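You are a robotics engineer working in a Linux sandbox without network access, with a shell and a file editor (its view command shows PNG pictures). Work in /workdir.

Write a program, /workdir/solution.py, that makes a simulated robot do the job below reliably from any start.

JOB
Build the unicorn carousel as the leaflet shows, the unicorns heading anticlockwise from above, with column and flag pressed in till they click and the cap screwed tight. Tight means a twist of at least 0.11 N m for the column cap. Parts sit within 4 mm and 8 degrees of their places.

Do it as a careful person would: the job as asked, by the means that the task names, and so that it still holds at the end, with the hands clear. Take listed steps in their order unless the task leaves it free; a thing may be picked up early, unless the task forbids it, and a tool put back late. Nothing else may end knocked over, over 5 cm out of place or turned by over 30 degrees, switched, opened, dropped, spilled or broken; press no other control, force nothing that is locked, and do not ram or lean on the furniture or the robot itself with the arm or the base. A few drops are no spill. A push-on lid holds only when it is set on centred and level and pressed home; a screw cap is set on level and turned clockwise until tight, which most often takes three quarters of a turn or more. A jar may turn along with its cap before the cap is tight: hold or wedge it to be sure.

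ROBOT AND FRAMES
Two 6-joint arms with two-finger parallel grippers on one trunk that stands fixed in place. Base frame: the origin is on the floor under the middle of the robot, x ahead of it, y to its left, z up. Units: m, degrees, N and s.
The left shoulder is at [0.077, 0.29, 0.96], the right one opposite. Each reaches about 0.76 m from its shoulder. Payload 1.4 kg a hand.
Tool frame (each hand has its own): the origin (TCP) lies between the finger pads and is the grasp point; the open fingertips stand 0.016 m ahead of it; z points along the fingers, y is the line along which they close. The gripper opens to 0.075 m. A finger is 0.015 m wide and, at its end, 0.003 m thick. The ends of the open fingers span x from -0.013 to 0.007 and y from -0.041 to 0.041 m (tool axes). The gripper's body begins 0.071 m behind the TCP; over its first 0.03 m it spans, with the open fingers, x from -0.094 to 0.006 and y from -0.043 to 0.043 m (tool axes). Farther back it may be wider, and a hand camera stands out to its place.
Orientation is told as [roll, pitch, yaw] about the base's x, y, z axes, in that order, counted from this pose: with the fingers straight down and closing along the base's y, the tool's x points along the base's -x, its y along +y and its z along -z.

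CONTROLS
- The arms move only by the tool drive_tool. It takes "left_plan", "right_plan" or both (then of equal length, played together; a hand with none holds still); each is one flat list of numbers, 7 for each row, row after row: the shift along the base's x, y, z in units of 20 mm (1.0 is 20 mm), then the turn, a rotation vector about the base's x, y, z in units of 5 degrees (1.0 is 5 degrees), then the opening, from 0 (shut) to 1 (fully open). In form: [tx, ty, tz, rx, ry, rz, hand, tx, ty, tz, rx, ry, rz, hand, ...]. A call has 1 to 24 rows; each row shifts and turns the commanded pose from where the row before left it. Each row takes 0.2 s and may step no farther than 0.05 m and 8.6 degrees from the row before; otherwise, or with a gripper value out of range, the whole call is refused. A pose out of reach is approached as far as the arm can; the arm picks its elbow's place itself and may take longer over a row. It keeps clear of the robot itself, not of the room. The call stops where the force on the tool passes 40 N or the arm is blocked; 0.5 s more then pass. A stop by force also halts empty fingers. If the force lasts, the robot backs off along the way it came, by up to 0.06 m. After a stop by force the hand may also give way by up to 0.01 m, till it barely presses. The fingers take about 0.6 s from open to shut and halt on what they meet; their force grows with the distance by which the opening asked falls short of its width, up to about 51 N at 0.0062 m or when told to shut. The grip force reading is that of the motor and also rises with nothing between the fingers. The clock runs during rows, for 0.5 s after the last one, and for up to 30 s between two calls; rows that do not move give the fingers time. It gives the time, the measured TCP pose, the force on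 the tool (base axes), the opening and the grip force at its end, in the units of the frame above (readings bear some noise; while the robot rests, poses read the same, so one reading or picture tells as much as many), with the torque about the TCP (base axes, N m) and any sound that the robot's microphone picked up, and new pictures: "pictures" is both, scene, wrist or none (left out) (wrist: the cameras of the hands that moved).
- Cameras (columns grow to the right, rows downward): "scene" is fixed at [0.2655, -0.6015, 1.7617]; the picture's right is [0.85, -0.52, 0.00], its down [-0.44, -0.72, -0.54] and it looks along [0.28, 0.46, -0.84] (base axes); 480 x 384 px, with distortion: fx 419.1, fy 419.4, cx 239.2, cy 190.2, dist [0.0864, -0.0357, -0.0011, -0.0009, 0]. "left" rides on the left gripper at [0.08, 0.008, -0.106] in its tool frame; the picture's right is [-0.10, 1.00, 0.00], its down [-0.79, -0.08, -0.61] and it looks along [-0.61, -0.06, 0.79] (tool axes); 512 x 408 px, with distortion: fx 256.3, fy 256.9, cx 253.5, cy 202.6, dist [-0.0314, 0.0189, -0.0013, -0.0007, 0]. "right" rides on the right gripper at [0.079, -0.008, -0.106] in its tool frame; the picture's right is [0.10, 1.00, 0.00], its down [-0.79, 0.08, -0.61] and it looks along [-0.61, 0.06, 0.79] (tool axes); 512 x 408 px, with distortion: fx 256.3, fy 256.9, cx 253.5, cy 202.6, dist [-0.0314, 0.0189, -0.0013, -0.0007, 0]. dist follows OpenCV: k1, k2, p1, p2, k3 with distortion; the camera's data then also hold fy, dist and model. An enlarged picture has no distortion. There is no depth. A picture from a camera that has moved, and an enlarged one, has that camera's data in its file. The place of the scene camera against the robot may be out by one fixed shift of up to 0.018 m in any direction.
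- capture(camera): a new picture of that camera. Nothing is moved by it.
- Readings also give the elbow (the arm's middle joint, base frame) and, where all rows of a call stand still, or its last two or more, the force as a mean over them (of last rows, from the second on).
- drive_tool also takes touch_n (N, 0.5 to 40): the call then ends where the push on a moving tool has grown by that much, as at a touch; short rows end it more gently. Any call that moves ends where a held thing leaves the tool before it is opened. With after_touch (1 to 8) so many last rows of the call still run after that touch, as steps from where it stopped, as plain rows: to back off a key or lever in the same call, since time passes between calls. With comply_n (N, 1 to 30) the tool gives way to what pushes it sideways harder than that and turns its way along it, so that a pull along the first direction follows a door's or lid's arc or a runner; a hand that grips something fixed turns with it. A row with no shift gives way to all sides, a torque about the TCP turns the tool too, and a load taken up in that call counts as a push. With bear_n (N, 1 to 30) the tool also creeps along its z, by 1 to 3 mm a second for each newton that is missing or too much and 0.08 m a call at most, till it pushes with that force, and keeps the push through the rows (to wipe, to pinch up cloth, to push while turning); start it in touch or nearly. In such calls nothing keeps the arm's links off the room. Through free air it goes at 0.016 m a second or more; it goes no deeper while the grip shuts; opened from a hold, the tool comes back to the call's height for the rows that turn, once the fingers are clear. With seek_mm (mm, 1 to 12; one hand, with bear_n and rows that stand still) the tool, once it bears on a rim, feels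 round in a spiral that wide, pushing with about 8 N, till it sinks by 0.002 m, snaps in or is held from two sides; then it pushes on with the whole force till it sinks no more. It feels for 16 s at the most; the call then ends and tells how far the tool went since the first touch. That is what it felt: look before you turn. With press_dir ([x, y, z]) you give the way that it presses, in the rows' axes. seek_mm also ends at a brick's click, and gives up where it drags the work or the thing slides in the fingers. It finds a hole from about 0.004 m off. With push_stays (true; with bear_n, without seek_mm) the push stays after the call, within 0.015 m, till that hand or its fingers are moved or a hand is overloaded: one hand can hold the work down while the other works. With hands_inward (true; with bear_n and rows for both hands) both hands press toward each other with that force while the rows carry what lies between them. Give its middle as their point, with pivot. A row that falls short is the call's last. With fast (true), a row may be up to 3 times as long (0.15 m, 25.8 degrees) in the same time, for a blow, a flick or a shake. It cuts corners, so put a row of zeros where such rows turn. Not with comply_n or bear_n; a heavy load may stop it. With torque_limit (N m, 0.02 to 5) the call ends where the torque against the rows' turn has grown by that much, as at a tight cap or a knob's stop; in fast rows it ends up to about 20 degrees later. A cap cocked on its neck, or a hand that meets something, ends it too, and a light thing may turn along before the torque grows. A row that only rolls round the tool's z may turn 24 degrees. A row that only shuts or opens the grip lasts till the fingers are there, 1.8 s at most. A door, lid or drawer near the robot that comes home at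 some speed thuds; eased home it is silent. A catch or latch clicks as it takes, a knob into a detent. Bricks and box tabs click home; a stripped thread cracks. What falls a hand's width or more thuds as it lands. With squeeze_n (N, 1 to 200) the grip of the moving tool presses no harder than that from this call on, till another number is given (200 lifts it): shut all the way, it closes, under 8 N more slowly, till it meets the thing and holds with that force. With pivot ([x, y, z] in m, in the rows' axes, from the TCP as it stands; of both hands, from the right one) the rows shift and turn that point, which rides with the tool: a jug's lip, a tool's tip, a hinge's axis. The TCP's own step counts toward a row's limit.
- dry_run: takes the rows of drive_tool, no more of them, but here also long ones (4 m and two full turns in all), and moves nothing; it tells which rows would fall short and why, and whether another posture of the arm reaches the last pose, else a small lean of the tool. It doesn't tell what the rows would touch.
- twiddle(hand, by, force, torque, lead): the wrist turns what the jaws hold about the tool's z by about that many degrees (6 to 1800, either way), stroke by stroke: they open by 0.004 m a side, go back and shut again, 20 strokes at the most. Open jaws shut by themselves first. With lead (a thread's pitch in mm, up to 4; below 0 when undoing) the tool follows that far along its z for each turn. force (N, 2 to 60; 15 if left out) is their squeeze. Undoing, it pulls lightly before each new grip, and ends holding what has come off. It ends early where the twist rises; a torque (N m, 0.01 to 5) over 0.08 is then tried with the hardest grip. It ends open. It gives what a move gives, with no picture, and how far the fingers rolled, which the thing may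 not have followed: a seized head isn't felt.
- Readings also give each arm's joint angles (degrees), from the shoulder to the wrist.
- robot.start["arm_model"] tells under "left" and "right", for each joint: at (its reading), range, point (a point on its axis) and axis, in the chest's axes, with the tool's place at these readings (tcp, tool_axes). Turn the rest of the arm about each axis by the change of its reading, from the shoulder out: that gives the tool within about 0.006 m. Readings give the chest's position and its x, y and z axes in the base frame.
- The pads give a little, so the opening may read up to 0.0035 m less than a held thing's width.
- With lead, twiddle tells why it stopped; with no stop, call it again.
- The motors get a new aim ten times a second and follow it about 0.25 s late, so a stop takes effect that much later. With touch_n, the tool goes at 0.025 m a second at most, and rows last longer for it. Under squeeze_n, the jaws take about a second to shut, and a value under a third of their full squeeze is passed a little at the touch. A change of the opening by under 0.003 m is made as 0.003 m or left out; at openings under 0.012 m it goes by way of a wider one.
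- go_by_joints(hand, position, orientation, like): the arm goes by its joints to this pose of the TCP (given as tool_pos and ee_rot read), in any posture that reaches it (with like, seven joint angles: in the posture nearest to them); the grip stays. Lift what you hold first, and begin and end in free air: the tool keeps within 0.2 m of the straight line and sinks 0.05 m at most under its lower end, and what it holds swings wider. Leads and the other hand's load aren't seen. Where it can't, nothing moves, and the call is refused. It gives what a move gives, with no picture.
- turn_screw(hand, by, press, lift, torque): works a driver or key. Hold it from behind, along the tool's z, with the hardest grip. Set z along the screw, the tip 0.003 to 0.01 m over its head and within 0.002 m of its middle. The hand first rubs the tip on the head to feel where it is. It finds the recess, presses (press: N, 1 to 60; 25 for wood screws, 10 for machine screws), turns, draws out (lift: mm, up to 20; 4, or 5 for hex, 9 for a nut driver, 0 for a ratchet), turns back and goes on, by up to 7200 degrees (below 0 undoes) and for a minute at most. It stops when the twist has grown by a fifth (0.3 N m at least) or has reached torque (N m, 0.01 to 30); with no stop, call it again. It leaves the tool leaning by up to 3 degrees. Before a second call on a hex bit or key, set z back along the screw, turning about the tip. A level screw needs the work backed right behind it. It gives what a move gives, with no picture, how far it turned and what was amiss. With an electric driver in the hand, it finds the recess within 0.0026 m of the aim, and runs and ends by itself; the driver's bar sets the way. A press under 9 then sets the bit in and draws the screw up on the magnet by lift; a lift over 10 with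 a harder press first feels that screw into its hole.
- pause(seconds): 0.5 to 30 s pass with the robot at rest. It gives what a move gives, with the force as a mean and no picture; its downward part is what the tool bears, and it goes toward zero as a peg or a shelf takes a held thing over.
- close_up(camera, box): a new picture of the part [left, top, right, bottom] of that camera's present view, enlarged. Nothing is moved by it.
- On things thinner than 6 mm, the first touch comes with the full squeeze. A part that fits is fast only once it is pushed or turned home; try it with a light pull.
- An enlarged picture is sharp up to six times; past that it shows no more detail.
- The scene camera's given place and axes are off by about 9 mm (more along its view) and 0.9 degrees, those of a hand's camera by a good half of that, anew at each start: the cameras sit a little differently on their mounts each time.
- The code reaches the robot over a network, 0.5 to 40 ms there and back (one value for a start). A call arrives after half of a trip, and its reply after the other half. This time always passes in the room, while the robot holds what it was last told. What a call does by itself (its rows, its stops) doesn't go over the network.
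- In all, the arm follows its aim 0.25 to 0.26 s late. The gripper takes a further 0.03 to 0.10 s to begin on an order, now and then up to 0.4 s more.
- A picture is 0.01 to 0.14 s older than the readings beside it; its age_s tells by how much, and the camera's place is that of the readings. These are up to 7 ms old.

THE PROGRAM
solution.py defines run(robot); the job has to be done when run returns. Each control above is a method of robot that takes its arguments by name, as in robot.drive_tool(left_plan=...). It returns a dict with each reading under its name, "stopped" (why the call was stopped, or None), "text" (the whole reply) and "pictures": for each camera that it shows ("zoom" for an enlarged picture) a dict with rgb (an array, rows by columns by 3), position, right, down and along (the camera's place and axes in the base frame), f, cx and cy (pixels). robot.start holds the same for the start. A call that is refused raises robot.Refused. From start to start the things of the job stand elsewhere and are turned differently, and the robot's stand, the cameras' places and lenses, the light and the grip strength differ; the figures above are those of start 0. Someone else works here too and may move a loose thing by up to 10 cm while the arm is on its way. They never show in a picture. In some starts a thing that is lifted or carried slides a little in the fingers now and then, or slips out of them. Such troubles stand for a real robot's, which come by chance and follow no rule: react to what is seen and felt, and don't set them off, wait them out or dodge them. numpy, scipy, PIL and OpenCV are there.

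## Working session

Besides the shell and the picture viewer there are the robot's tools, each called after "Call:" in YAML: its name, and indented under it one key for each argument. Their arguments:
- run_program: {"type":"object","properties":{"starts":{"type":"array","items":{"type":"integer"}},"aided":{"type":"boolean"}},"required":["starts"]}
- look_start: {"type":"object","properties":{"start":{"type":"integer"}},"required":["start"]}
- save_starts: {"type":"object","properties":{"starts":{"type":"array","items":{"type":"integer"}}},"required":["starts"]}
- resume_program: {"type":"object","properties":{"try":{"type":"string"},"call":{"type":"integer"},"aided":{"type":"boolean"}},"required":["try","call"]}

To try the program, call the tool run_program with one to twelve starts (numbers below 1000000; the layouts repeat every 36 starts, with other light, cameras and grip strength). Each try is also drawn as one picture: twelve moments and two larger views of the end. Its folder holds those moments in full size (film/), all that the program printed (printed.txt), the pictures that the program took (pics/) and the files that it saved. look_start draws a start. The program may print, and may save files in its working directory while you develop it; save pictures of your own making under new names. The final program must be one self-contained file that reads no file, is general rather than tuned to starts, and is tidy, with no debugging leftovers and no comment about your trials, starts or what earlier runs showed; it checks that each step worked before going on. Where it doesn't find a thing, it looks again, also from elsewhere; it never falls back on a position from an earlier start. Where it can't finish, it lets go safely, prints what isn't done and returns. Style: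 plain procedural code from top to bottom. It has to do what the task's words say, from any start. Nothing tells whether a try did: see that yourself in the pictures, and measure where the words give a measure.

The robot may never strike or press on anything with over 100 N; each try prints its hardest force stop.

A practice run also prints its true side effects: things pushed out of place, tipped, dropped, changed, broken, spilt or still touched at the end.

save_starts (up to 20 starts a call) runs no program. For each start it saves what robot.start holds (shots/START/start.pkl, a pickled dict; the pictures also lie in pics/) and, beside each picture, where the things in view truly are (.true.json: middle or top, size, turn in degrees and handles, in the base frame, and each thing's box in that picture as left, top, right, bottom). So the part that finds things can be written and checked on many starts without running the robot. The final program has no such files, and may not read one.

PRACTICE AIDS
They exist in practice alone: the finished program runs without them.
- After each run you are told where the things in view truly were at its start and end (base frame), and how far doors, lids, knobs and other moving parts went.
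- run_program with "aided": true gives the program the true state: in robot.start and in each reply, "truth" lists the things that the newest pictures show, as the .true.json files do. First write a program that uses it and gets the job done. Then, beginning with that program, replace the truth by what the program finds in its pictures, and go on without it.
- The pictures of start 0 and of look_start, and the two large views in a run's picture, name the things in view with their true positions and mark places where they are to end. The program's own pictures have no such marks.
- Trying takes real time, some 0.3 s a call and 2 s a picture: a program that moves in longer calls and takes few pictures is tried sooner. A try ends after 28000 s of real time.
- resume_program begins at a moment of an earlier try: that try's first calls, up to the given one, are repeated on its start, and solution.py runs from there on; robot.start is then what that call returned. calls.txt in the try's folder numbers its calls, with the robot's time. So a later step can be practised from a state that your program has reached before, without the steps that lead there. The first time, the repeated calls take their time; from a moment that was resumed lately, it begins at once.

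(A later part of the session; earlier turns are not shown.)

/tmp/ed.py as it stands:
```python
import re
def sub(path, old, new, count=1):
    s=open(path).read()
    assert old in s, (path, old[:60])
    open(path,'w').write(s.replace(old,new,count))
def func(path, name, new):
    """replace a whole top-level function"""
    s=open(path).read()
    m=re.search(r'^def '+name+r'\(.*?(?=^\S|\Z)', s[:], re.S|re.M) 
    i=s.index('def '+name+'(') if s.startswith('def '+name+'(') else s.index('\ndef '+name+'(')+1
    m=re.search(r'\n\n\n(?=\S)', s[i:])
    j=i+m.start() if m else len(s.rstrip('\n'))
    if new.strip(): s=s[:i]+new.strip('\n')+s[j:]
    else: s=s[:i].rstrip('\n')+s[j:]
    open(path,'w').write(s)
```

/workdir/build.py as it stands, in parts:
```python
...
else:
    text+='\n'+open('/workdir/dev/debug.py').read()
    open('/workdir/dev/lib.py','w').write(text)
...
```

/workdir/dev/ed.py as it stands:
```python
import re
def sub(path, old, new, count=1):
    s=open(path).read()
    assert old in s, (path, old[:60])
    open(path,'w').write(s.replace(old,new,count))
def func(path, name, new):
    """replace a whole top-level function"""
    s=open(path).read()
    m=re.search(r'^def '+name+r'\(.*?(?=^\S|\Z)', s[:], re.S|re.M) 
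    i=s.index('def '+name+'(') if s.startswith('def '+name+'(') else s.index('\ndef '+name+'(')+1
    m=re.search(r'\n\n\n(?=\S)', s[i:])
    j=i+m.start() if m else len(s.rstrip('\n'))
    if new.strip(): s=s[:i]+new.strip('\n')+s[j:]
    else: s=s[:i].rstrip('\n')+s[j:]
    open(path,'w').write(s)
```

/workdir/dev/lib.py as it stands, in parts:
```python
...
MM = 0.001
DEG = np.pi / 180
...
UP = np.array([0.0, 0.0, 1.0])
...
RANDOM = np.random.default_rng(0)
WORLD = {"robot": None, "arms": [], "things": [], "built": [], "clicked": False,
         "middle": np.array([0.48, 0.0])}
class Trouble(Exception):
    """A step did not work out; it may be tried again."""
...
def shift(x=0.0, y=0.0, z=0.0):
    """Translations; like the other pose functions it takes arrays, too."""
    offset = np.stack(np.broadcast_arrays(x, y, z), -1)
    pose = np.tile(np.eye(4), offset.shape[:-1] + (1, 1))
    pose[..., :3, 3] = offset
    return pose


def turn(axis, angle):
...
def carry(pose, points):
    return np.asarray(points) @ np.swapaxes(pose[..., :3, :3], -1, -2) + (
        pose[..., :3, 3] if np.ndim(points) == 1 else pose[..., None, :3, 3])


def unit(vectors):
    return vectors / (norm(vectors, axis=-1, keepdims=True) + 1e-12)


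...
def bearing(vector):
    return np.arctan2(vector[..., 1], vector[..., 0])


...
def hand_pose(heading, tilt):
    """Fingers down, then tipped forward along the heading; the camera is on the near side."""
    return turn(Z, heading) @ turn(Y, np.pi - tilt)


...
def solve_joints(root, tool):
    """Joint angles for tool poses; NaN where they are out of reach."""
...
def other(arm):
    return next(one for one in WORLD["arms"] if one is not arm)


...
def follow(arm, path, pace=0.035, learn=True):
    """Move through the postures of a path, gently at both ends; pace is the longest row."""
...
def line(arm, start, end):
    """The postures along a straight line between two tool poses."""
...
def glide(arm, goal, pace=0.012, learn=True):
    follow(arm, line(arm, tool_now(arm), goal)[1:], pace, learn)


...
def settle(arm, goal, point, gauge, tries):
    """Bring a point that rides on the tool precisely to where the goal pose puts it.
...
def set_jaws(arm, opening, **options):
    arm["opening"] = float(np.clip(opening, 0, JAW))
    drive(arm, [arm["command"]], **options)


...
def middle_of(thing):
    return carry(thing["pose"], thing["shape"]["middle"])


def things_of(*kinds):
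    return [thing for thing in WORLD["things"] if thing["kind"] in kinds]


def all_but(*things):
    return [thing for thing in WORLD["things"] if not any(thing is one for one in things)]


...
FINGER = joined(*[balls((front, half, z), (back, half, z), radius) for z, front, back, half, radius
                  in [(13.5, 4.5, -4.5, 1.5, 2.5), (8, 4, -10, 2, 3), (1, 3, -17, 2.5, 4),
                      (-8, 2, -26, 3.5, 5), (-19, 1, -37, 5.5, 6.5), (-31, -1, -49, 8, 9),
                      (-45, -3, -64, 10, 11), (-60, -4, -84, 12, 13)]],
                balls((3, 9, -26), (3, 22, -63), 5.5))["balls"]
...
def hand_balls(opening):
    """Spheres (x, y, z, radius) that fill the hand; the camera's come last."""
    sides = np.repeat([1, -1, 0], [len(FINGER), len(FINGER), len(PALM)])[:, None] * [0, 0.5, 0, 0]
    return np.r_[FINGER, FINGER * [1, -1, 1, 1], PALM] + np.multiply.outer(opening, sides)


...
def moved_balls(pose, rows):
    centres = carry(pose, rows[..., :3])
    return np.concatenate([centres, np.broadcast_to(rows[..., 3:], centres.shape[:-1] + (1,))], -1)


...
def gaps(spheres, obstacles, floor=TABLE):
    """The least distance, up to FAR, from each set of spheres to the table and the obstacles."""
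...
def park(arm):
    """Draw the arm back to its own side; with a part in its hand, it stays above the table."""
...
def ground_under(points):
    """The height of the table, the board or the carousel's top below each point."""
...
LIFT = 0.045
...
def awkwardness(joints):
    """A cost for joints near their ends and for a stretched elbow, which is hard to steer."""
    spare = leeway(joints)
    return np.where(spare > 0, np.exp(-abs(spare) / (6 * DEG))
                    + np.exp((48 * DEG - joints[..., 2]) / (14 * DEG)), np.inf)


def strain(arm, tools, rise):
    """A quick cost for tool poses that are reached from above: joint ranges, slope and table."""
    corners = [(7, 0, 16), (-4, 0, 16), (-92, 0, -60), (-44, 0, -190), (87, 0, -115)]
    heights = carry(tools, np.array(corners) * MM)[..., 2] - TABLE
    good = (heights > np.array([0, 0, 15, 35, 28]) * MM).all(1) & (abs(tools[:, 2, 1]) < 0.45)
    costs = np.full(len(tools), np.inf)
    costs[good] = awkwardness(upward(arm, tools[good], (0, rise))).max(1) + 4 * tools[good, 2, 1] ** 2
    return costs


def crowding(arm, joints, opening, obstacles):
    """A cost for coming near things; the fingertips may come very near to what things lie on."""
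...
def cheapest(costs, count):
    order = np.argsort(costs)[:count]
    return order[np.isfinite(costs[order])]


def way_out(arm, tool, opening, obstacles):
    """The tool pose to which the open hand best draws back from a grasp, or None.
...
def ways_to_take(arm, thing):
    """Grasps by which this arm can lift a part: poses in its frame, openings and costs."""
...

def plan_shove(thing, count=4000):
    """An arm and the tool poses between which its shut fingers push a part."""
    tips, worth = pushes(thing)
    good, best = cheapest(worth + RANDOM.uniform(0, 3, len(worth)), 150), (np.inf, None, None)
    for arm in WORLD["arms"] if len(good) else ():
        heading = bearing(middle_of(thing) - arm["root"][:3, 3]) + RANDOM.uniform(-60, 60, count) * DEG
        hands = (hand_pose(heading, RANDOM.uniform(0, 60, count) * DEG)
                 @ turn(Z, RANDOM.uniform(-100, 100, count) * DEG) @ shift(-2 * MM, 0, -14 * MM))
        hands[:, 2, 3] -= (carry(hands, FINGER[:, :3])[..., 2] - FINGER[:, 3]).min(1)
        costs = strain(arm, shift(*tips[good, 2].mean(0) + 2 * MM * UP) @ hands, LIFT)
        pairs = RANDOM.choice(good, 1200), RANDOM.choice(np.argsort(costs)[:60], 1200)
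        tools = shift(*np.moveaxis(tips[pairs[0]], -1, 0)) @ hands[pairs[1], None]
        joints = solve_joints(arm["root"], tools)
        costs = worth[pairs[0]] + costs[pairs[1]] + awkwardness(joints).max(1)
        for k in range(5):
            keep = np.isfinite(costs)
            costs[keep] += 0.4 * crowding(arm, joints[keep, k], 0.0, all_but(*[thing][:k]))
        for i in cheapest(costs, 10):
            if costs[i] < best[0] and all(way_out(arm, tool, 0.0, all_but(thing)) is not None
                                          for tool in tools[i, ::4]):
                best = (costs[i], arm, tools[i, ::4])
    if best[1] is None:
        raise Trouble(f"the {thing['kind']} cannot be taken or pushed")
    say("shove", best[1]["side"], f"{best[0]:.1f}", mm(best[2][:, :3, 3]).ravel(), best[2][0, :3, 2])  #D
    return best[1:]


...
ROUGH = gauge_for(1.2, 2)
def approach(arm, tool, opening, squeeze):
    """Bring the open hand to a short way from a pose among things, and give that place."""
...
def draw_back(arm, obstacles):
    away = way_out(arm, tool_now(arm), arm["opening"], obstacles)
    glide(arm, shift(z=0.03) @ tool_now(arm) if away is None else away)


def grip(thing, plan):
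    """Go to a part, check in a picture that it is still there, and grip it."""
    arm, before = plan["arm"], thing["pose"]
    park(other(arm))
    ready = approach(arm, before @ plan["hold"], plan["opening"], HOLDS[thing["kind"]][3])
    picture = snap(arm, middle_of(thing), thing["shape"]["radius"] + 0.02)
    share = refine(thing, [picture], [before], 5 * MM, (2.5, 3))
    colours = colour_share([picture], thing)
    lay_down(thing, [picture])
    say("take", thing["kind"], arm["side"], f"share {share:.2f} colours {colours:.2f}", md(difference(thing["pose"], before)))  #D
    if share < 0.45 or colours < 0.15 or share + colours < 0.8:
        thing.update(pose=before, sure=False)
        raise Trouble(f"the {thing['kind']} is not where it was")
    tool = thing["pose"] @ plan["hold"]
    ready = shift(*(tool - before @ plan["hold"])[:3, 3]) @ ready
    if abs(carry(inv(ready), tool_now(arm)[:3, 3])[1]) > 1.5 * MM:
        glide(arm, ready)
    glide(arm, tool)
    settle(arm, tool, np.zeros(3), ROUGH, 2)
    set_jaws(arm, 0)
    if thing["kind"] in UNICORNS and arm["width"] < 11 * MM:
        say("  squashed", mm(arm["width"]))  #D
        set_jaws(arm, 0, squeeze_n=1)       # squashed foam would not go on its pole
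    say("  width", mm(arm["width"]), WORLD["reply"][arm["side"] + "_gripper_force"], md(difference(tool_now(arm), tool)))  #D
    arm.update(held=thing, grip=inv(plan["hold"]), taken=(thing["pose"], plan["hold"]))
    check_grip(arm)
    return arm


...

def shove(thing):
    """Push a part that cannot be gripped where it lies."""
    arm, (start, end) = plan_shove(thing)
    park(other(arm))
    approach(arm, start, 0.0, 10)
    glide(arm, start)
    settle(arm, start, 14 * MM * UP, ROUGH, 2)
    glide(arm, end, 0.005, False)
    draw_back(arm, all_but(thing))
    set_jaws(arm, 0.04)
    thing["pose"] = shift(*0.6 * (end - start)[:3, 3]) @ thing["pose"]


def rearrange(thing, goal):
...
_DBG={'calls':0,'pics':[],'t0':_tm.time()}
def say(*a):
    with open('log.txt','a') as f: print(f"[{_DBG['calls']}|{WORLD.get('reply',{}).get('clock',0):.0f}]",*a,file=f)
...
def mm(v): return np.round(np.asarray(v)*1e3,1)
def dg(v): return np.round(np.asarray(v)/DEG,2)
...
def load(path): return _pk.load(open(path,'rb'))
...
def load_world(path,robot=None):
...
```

View /tmp/a.png

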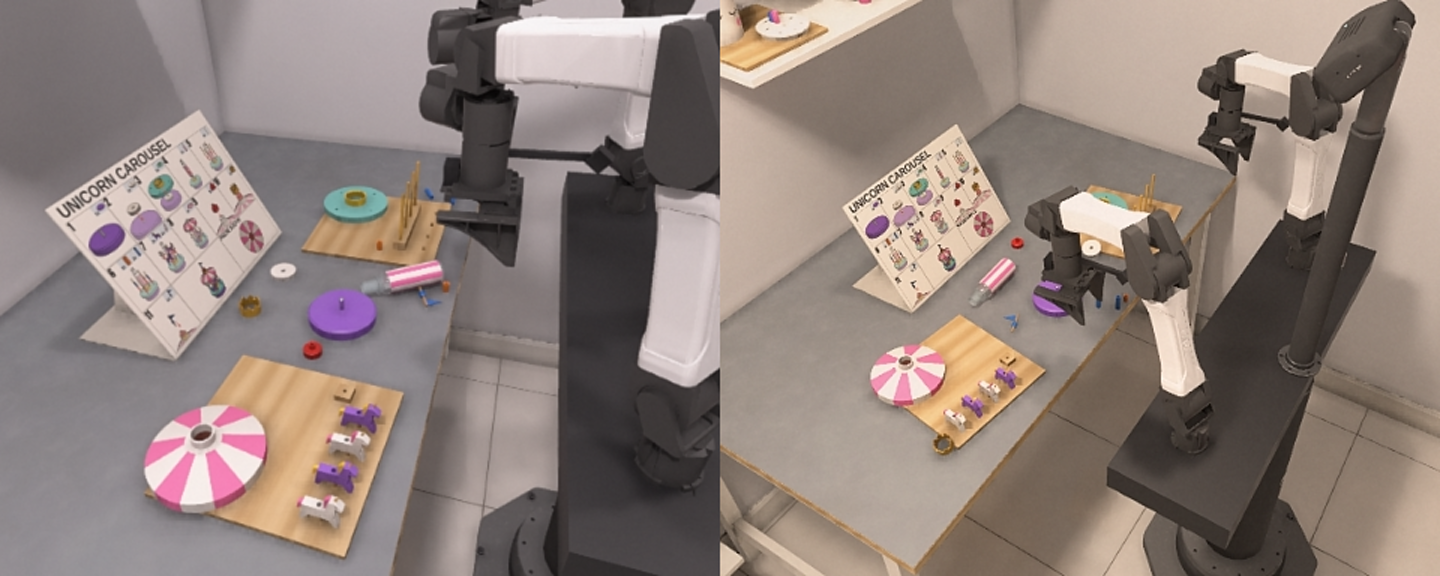

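```bash
cd /workdir; python3 - <<'E'
import json,glob,numpy as np
for s in range(20):
    T={}
    for f in glob.glob(f'/workdir/shots/{s}/pics/*.true.json'):
        d=json.load(open(f));L=d['things'] if isinstance(d,dict) else d
        for t in L: T[(t['name'],tuple(t['centre']))]=t
    out=[]
    for (n,c),t in T.items():
        r=min(np.hypot(c[0]-.077,c[1]-y) for y in (.29,-.29))
        if r>.57 and 'leaflet' not in n and c[2]<.85: out.append(f"{n.split()[-1]}{'/' if t.get('tilt',0)>45 else ''} {r:.3f} ({c[0]:.2f},{c[1]:.2f})")
    print(s,len(T),out)
E
sed -n 60,116p src/20_arm.py; grep -n "def hand_pose" -A8 src/10_poses.py; sed -n 38,110p src/50_room.py
```

```text
0 16 ['base 0.578 (0.59,-0.03)', 'disc 0.605 (0.68,-0.23)', 'deck 0.676 (0.74,-0.44)', 'canopy 0.611 (0.68,0.38)']
1 16 ['base 0.589 (0.59,0.01)', 'deck 0.597 (0.66,-0.44)', 'canopy 0.614 (0.67,0.46)']
2 16 []
3 16 []
4 16 ['disc 0.679 (0.74,-0.15)', 'straw 0.614 (0.64,-0.04)']
5 16 ['straw 0.608 (0.62,-0.03)', 'straw 0.570 (0.62,-0.13)']
6 16 []
7 16 ['disc 0.644 (0.69,-0.08)']
8 16 ['straw 0.608 (0.68,-0.21)', 'canopy 0.623 (0.69,0.40)']
9 16 []
10 16 []
11 16 []
12 16 []
13 16 []
14 16 []
15 16 []
16 16 []
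17 16 []
18 16 []
19 16 ['deck 0.619 (0.69,-0.39)', 'straw 0.600 (0.67,-0.23)']


def weight_torques(joints):
    frames = link_frames(np.eye(4), joints)
    return sum(-9.81 * mass * jacobian(frames, carry(frames[..., link, :, :], centre))[..., 2, :]
               * (np.arange(6) <= link) for link, mass, centre in LINK_MASSES)


def bent(arm, joints):
    """By how much the links stand off from what the motors read."""
    return arm["offset"] + arm["sag"] * weight_torques(joints)


def posture(arm):
    return arm["read"] + bent(arm, arm["read"]) - arm["play"] * arm["slack"]


def tool_now(arm):
    return tool_pose(arm["root"], posture(arm))


def other(arm):
    return next(one for one in WORLD["arms"] if one is not arm)


def read_tool(reply, side):
    pose = shift(*reply[side + "_tool_pos"])
    pose[:3, :3] = Rotation.from_euler("xyz", reply[side + "_ee_rot"], degrees=True).as_matrix()
    return pose @ turn(Y, np.pi)


def read_joints(arm, reply):
    """The motors' angles, refined by the tool pose, which is told with more digits."""
    told, flip = np.array(reply[arm["side"] + "_joint angles"]), -arm["sign"]
    joints = np.array([flip * told[0], told[1], told[3], told[4],
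                       flip * (told[5] - 90), flip * told[6]]) * DEG
    frames = link_frames(arm["stand"], joints)
    scale = np.repeat([0.1 * MM, 0.1 * DEG, 0.1 * DEG, 0.1 * DEG], 3)
    matrix = np.r_[jacobian(frames, frames[6, :3, 3]), np.eye(6)] / scale[:, None]
    error = np.r_[difference(read_tool(reply, arm["side"]), frames[6]), np.zeros(6)] / scale
    return joints + np.linalg.lstsq(matrix, error, rcond=None)[0]


def new_arm(side, sign, start):
    picture = start["pictures"][side]
    camera = standing(picture["position"], picture["along"], picture["right"])
    mount = inv(read_tool(start, side)) @ camera
    stand = shift(0.06, 0.3 * sign, 0.96)
    arm = {"side": side, "sign": sign, "stand": stand, "root": stand, "mount": mount,
           "given mount": mount, "offset": np.zeros(6), "sag": SAG, "play": PLAY,
           "slack": np.zeros(6), "lag": np.array([-FRICTION, FRICTION]), "opening": JAW,
           "width": JAW, "held": None, "grip": np.eye(4), "grey": np.full(3, 125, np.float32),
           "lens": {key: picture[key] for key in ("f", "cx", "cy")},
           "size": np.array(picture["rgb"].shape[1::-1])}
    arm["read"] = read_joints(arm, start)
    arm["command"] = arm["read"].copy()
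    return arm
106:def hand_pose(heading, tilt):
107-    """Fingers down, then tipped forward along the heading; the camera is on the near side."""
108-    return turn(Z, heading) @ turn(Y, np.pi - tilt)
def moved_balls(pose, rows):
    centres = carry(pose, rows[..., :3])
    return np.concatenate([centres, np.broadcast_to(rows[..., 3:], centres.shape[:-1] + (1,))], -1)


def arm_things(arm, joints=None):
    """The arm as obstacles for the other one."""
    frames = link_frames(arm["root"], posture(arm) if joints is None else joints)
    return [{"shape": shape, "pose": frames[link], "berth": 0.02} for link, shape in ARM_SOLIDS]


def gaps(spheres, obstacles, floor=TABLE):
    """The least distance, up to FAR, from each set of spheres to the table and the obstacles."""
    flat = spheres.reshape(-1, 4)
    order = np.argsort(flat[:, 2] - flat[:, 3])
    centres, radii = flat[order, :3], flat[order, 3]
    lows = centres[:, 2] - radii
    least = np.minimum(lows - floor, FAR)
    for thing in obstacles:
        pose, shape, berth = thing["pose"], thing["shape"], thing.get("berth", 0)
        middle, span = middle_of(thing), shape["radius"] + berth + FAR
        count = np.searchsorted(lows, middle[2] + span)
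        apart = centres[:count] - middle
        near = np.flatnonzero(np.einsum("ij,ij->i", apart, apart) < (span + radii[:count]) ** 2)
        if not len(near):
            continue
        local = (centres[near] - pose[:3, 3]) @ pose[:3, :3]
        for solid in shape["solids"]:
            x, y, z = (abs(local - solid[:3]) - solid[3:6]).T
            side = (np.hypot(np.maximum(x, 0), np.maximum(y, 0))
                    + np.minimum(np.maximum(x, y), 0) - solid[6])
            distance = (np.hypot(np.maximum(side, 0), np.maximum(z, 0))
                        + np.minimum(np.maximum(side, z), 0))
            least[near] = np.minimum(least[near], distance - radii[near] - berth)
    result = np.empty(len(flat))
    result[order] = least
    return result.reshape(spheres.shape[:-1]).min(-1)


def own_gap(arm, joints):
    """The distance from the hand's body to the same arm's upper arm."""
    frames = link_frames(arm["root"], joints)
    x, y, z = np.moveaxis(carry(inv(frames[:, 1]) @ frames[:, 6], PALM[:, :3]), -1, 0)
    return (np.sqrt(x * x + y * y + (z - np.clip(z, 0, 0.264)) ** 2) - PALM[:, 3]).min(-1) - 0.05


def room(arm, joints, obstacles=None):
    """The clearance of the arm, and of what it holds, at these postures."""
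    if obstacles is None:
        obstacles = all_but(arm["held"]) + arm_things(other(arm))
    spheres = arm_balls(arm, joints, arm["width"])
    if arm["held"]:
        load = moved_balls(tool_pose(arm["root"], joints) @ arm["grip"],
                           arm["held"]["shape"]["balls"])
        spheres = np.concatenate([spheres, load], -2)
    return np.minimum(gaps(spheres, obstacles), own_gap(arm, joints))


def free_way(arm, start, end):
    """Whether the straight way between two postures is clear; near tight ends less room will do."""
    distance = 0.45 * abs(end - start).max()
    part = np.linspace(0, 1, int(distance / 0.012) + 2)
    rooms = room(arm, start + part[:, None] * (end - start))
    needed = np.minimum(rooms[0] + 0.12 * distance * part, rooms[-1] + 0.12 * distance * (1 - part))
    return bool((rooms > np.minimum(needed - 2 * MM, 0.022)).all())


def escape(arm, joints):
    """Small steps that lead from a posture in a tight spot out into the open."""
    path, gap = [joints], room(arm, joints[None])[0]
    for _ in range(20):
        if gap > 0.026:
            break
```

```bash
cd /workdir; cat > /tmp/e2.py <<'E'
import sys; sys.path.insert(0,'/workdir/dev')
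from ed import *
H='/workdir/src/80_handling.py';S='/workdir/src/90_steps.py';P='/workdir/src/75_plans.py'
sub(P," & (abs(tools[:, 2, 1]) < 0.45)","")
func(P,'pushes','''
def pushes(thing, count=6000):
    """Random ways of the fingertips that take a part to a freer or nearer place, and their costs."""
    shape, turns = thing["shape"], turn(Z, RANDOM.uniform(0, 7, count))
    back, aside = RANDOM.uniform(0, shape["radius"] + 0.02, count), RANDOM.normal(0, 0.2, count)
    starts = middle_of(thing) + (turns @ shift(-back, aside * shape["radius"]))[:, :3, 3]
    ways, lengths = turns[:, :3, 0], RANDOM.uniform(0.025, 0.07, (count, 1))
    tips = np.linspace(starts, starts + ways * lengths, 5, axis=1)
    tips[..., 2] = ground_under(tips).max(1, keepdims=True) + MM
    idle = gaps(np.insert(starts, 3, 0, axis=1)[:, None], [thing], 0).clip(0)[:, None]
    ends = shift(*(ways * (lengths - idle)).T) @ thing["pose"]
    corners, spheres = carry(ends, shape["corners"]), moved_balls(shift(z=2 * MM) @ ends, shape["balls"])
    middles = corners.mean(1, keepdims=True)
    ground = ground_under(corners + 0.015 * unit(corners - middles))
    reach = norm(middles[..., :2] - [arm["root"][:2, 3] for arm in WORLD["arms"]], axis=-1).min(1)
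    loose = [one for one in all_but(thing) if not one["kind"].endswith("board")]
    costs = (3 * (np.ptp(ground, axis=1) > 0) + 5 * np.exp(-gaps(spheres, loose, 0) / 0.015)
             + 8 * abs(reach - 0.4) + 80 * np.maximum(reach - 0.6, 0) + 3 * abs(aside))
    costs[(gaps(spheres, all_but(thing), 0) < -MM) | (lengths - idle < 0.015)[:, 0]] = np.inf
    return tips, costs
''')
func(P,'plan_shove','''
def plan_shove(thing, count=20000):
    """An arm and the tool poses between which its shut fingers push or rake a part.

    Where they cannot get down behind it, they lean on it; how far they then sink is given, too.
    """
    tips, worth = pushes(thing)
    good, best = cheapest(worth + RANDOM.uniform(0, 3, len(worth)), 200), (np.inf, None)
    rises, fingers = np.arange(0, 48, 3) * MM, hand_balls(0.0)[:2 * len(FINGER)]
    for arm in WORLD["arms"] if len(good) else ():
        heading, tilt, roll = RANDOM.uniform((-60, 0, -112), (60, 68, 112), (count, 3)).T * DEG
        hands = (hand_pose(bearing(middle_of(thing) - arm["root"][:3, 3]) + heading, tilt)
                 @ turn(Z, roll) @ shift(-2 * MM, 0, -14 * MM))
        hands[:, 2, 3] -= (carry(hands, fingers[:, :3])[..., 2] - fingers[:, 3]).min(1)
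        chosen = RANDOM.choice(good, count)
        tools = shift(*np.moveaxis(tips[chosen], -1, 0)) @ hands[:, None]
        costs = worth[chosen] + 0.5 * strain(arm, shift(z=6 * MM) @ tools[:, 0], LIFT)
        keep = cheapest(costs + RANDOM.uniform(0, 4, count), 400)
        if not len(keep):
            continue
        over = sum(3 * MM * (gaps(moved_balls(shift(z=rise) @ tools[keep], fingers), [thing], 0) < MM)
                   for rise in rises)
        sink = np.minimum(over[:, 0], 9 * MM)
        tools = shift(z=over[:, :1] - sink[:, None] * [0, 1, 1, 1, 1]) @ tools[keep]
        joints = solve_joints(arm["root"], tools)
        costs = (worth[chosen[keep]] + awkwardness(joints).max(1) + 100 * over[:, 0]
                 + 5 * np.exp((over[:, 0] - over.max(1)) / (5 * MM)))
        costs[over.max(1) == 0] = np.inf
        for k in range(5):
            keep = np.isfinite(costs)
            costs[keep] += 0.4 * crowding(arm, joints[keep, k], 0.0, all_but(*[thing][:k]))
        for i in cheapest(costs, 10):
            if costs[i] < best[0] and all(way_out(arm, tool, 0.0, all_but(thing)) is not None
                                          for tool in tools[i, ::4]):
                best = (costs[i], arm, tools[i, 0], tools[i, 4], sink[i])
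                _DBG["shove"] = (mm(over[i]), dg(joints[i, 0]))  #D
    if best[1] is None:
        raise Trouble(f"the {thing['kind']} cannot be taken or pushed")
    say("shove", best[1]["side"], f"{best[0]:.1f}", mm(carry(best[2], 14 * MM * UP) - middle_of(thing)), mm(best[3] - best[2])[:3, 3], best[2][:3, 2], *_DBG["shove"])  #D
    return best[1:]
''')
func(H,'shove','''
def shove(thing):
    """Push or rake a part that cannot be gripped where it lies."""
    arm, start, end, sink = plan_shove(thing)
    park(other(arm))
    approach(arm, start, 0.0, 10)
    glide(arm, start)
    settle(arm, start, 14 * MM * UP, ROUGH, 2)
    follow(arm, line(arm, shift(z=-sink) @ start, end), 0.005, False)
    thing["pose"] = shift(*0.6 * (end - start)[:2, 3]) @ thing["pose"]
    draw_back(arm, all_but(thing))
    set_jaws(arm, 0.04)
''')
sub(H,'''        set_jaws(arm, 0, squeeze_n=1)       # squashed foam would not go on its pole
''','''        set_jaws(arm, plan["opening"], squeeze_n=1)       # squashed foam would not go on its pole
        set_jaws(arm, 0)
''')
E
python3 /tmp/e2.py; ./build.py lib; ls runs/*start4/s01.pkl runs/*start4/*.pkl 2>/dev/null | head; cat > dev/o3.py <<'E'
from lib import *
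import lib,sys,time
lib.say=lambda *a:print('   ',*a)
for a in sys.argv[1:]:
    w,kind=a.split(':');load_world(f'/workdir/runs/{w}.pkl');t=things_of(kind)[0]
    print(w,kind,mm(middle_of(t)),[round(norm((middle_of(t)-arm['root'][:3,3])[:2]),3) for arm in WORLD['arms']],[ways_to_take(arm,t)[2].min(initial=99).round(1) for arm in WORLD['arms']])
    for _ in range(2):
        t0=time.time()
        try: plan_shove(t)
        except Trouble as e: print(e)
    print(round(time.time()-t0,1),'s')
E
./py o3.py 064_start7/s01:disc 064_start8/s01:cap 064_start8/s01:column 064_start8/s04:column; ./lg 064_start8 'axle|gap|settled' 150 | awk '/saved s01/{f=1} /saved s02/{f=0} f' | head -20;  grep EVENT runs/064_start7/log.txt | cut -c1-400
```

```text
runs/007_start4/log.pkl
runs/019_start4/world.pkl
064_start7/s01 disc [682.5 -74.4 745.2] [np.float64(0.723), np.float64(0.667)] [np.float64(99.0), np.float64(99.0)]
    shove right 7.6 [34.7  4.7  5.8] [-67.8  -7.9  -6. ] [ 0.63  0.36 -0.69] [ 6. 12. 12. 12.  0.] [ 20.97  79.69  42.01  13.1   -6.28 -81.19]
    shove right 6.9 [32.6 11.3  5.1] [-66.5 -18.5  -6. ] [ 0.63  0.39 -0.68] [ 6. 12. 12. 12.  0.] [ 21.23  77.15  50.13   6.41  -7.54 -95.23]
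1.2 s
064_start8/s01 cap [ 747.  -114.1  751.5] [np.float64(0.801), np.float64(0.714)] [np.float64(99.0), np.float64(99.0)]
    shove right 11.6 [10.2 12.6 11.6] [-53.2 -41.1  -9. ] [ 0.75  0.38 -0.55] [18. 24. 12.  0.  0.] [  17.75   79.65   51.7    -6.33   -8.42 -104.39]
    shove right 12.2 [27.6  5.9 11.2] [-67.2 -12.1  -9. ] [ 0.79  0.42 -0.44] [18. 24. 24.  0.  0.] [ 16.33  84.22  47.36 -13.34 -10.82 -95.97]
0.8 s
064_start8/s01 column [699.6  60.3 762.8] [np.float64(0.682), np.float64(0.736)] [np.float64(3.4), np.float64(99.0)]
    shove left 9.9 [25.1 -5.8 18.7] [-62.9  16.9  -9. ] [ 0.51 -0.68 -0.53] [36. 45. 45. 36.  0.] [-16.68  74.46  53.42   2.1   31.26  94.47]
    shove left 9.7 [37.9 36.3 10.6] [-69.1  -7.5  -9. ] [ 0.72 -0.48 -0.5 ] [27. 36. 45. 42.  0.] [-16.87  72.69  59.68  -8.98  15.58  65.88]
2.1 s
064_start8/s04 column [699.6  60.3 762.8] [np.float64(0.682), np.float64(0.736)] [np.float64(3.4), np.float64(99.0)]
    shove left 10.4 [28.2  3.  19.9] [-57.5  25.5  -9. ] [ 0.65 -0.56 -0.51] [36. 42. 45. 42.  0.] [-18.43  72.77  55.48  -3.51  20.    61.5 ]
    shove left 10.2 [ 27.9 -29.1  22.2] [-53.9  33.2  -9. ] [ 0.61 -0.66 -0.45] [39. 42. 48. 45. 24.] [-19.9   74.55  57.34 -10.68  25.28  80.09]
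2.0 s
[155|385] saved s01
[155|385] room canopy 0.4
[155|385] room cap inf
[155|385] MISHAP the cap cannot be taken or pushed
[159|396] recognise cap share 0.83 colours 0.99 [ 743.9 -112.9  753.5] lean 0.3 moved 3.8
[159|396] room crown 0.4
[159|396] room flag inf
[159|396] plan flag left 3.6
[163|410] take flag left share 0.85 colours 0.85 [ 0.4  0.1 -0.1][-0.26  0.17 -0.08]
[167|418]   width 10.9 27.8 [1.1 0.1 0.7][ 0.09 -0.16  0.41]
[178|442] recognise flag share 0.82 colours 0.88 [598.4 315.7 754.2] lean 97.0 moved 1.8
[178|442] room long straw 0.3
[178|442] room short straw 0.5
[178|442] room long straw 0.2
[178|442] room short straw 0.2
[269|697] EVENT right ['stopped in row 7 (right hand): the force on the tool passed its limit at 40 N (the readings are from after the stop); the commanded pose is now the measured one']
```

```bash
cd /workdir; ls; wc -l src/*; cat dev/t_x.py; cat build.py
```

```text
build.py
dev
lg
mont.py
pics
py
runs
shots
solution.py
src
start0
   108 src/10_poses.py
   116 src/20_arm.py
   183 src/30_motion.py
   110 src/40_shapes.py
   157 src/45_parts.py
   164 src/50_room.py
   305 src/60_vision.py
   157 src/65_views.py
   333 src/70_search.py
   275 src/75_plans.py
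   527 src/80_handling.py
   246 src/85_turning.py
   278 src/90_steps.py
    43 src/99_run.py
  3002 total
_bring=bring
def bring(arm,job):
    if job['kind'] in UNICORNS and not _DBG.get('forced'):
        _DBG['forced']=1;say('FORCED regrip');lay_aside(arm);raise Trouble('test')
    _bring(arm,job)
#!/usr/bin/env python3
import sys,glob,re
arg=sys.argv[1] if len(sys.argv)>1 else ''
parts=[open(f).read().rstrip('\n') for f in sorted(glob.glob('/workdir/src/[0-9]*.py'))]
text='\n\n\n'.join(parts)+'\n'
if arg=='final':
    text=''.join(l for l in text.splitlines(True) if not l.rstrip().endswith('#D'))
else:
    text+='\n'+open('/workdir/dev/debug.py').read()
    open('/workdir/dev/lib.py','w').write(text)
    if arg=='lib': sys.exit()
    if arg: text+='\n'+open(arg).read()
compile(text,'solution.py','exec')
open('/workdir/solution.py','w').write(text)
```

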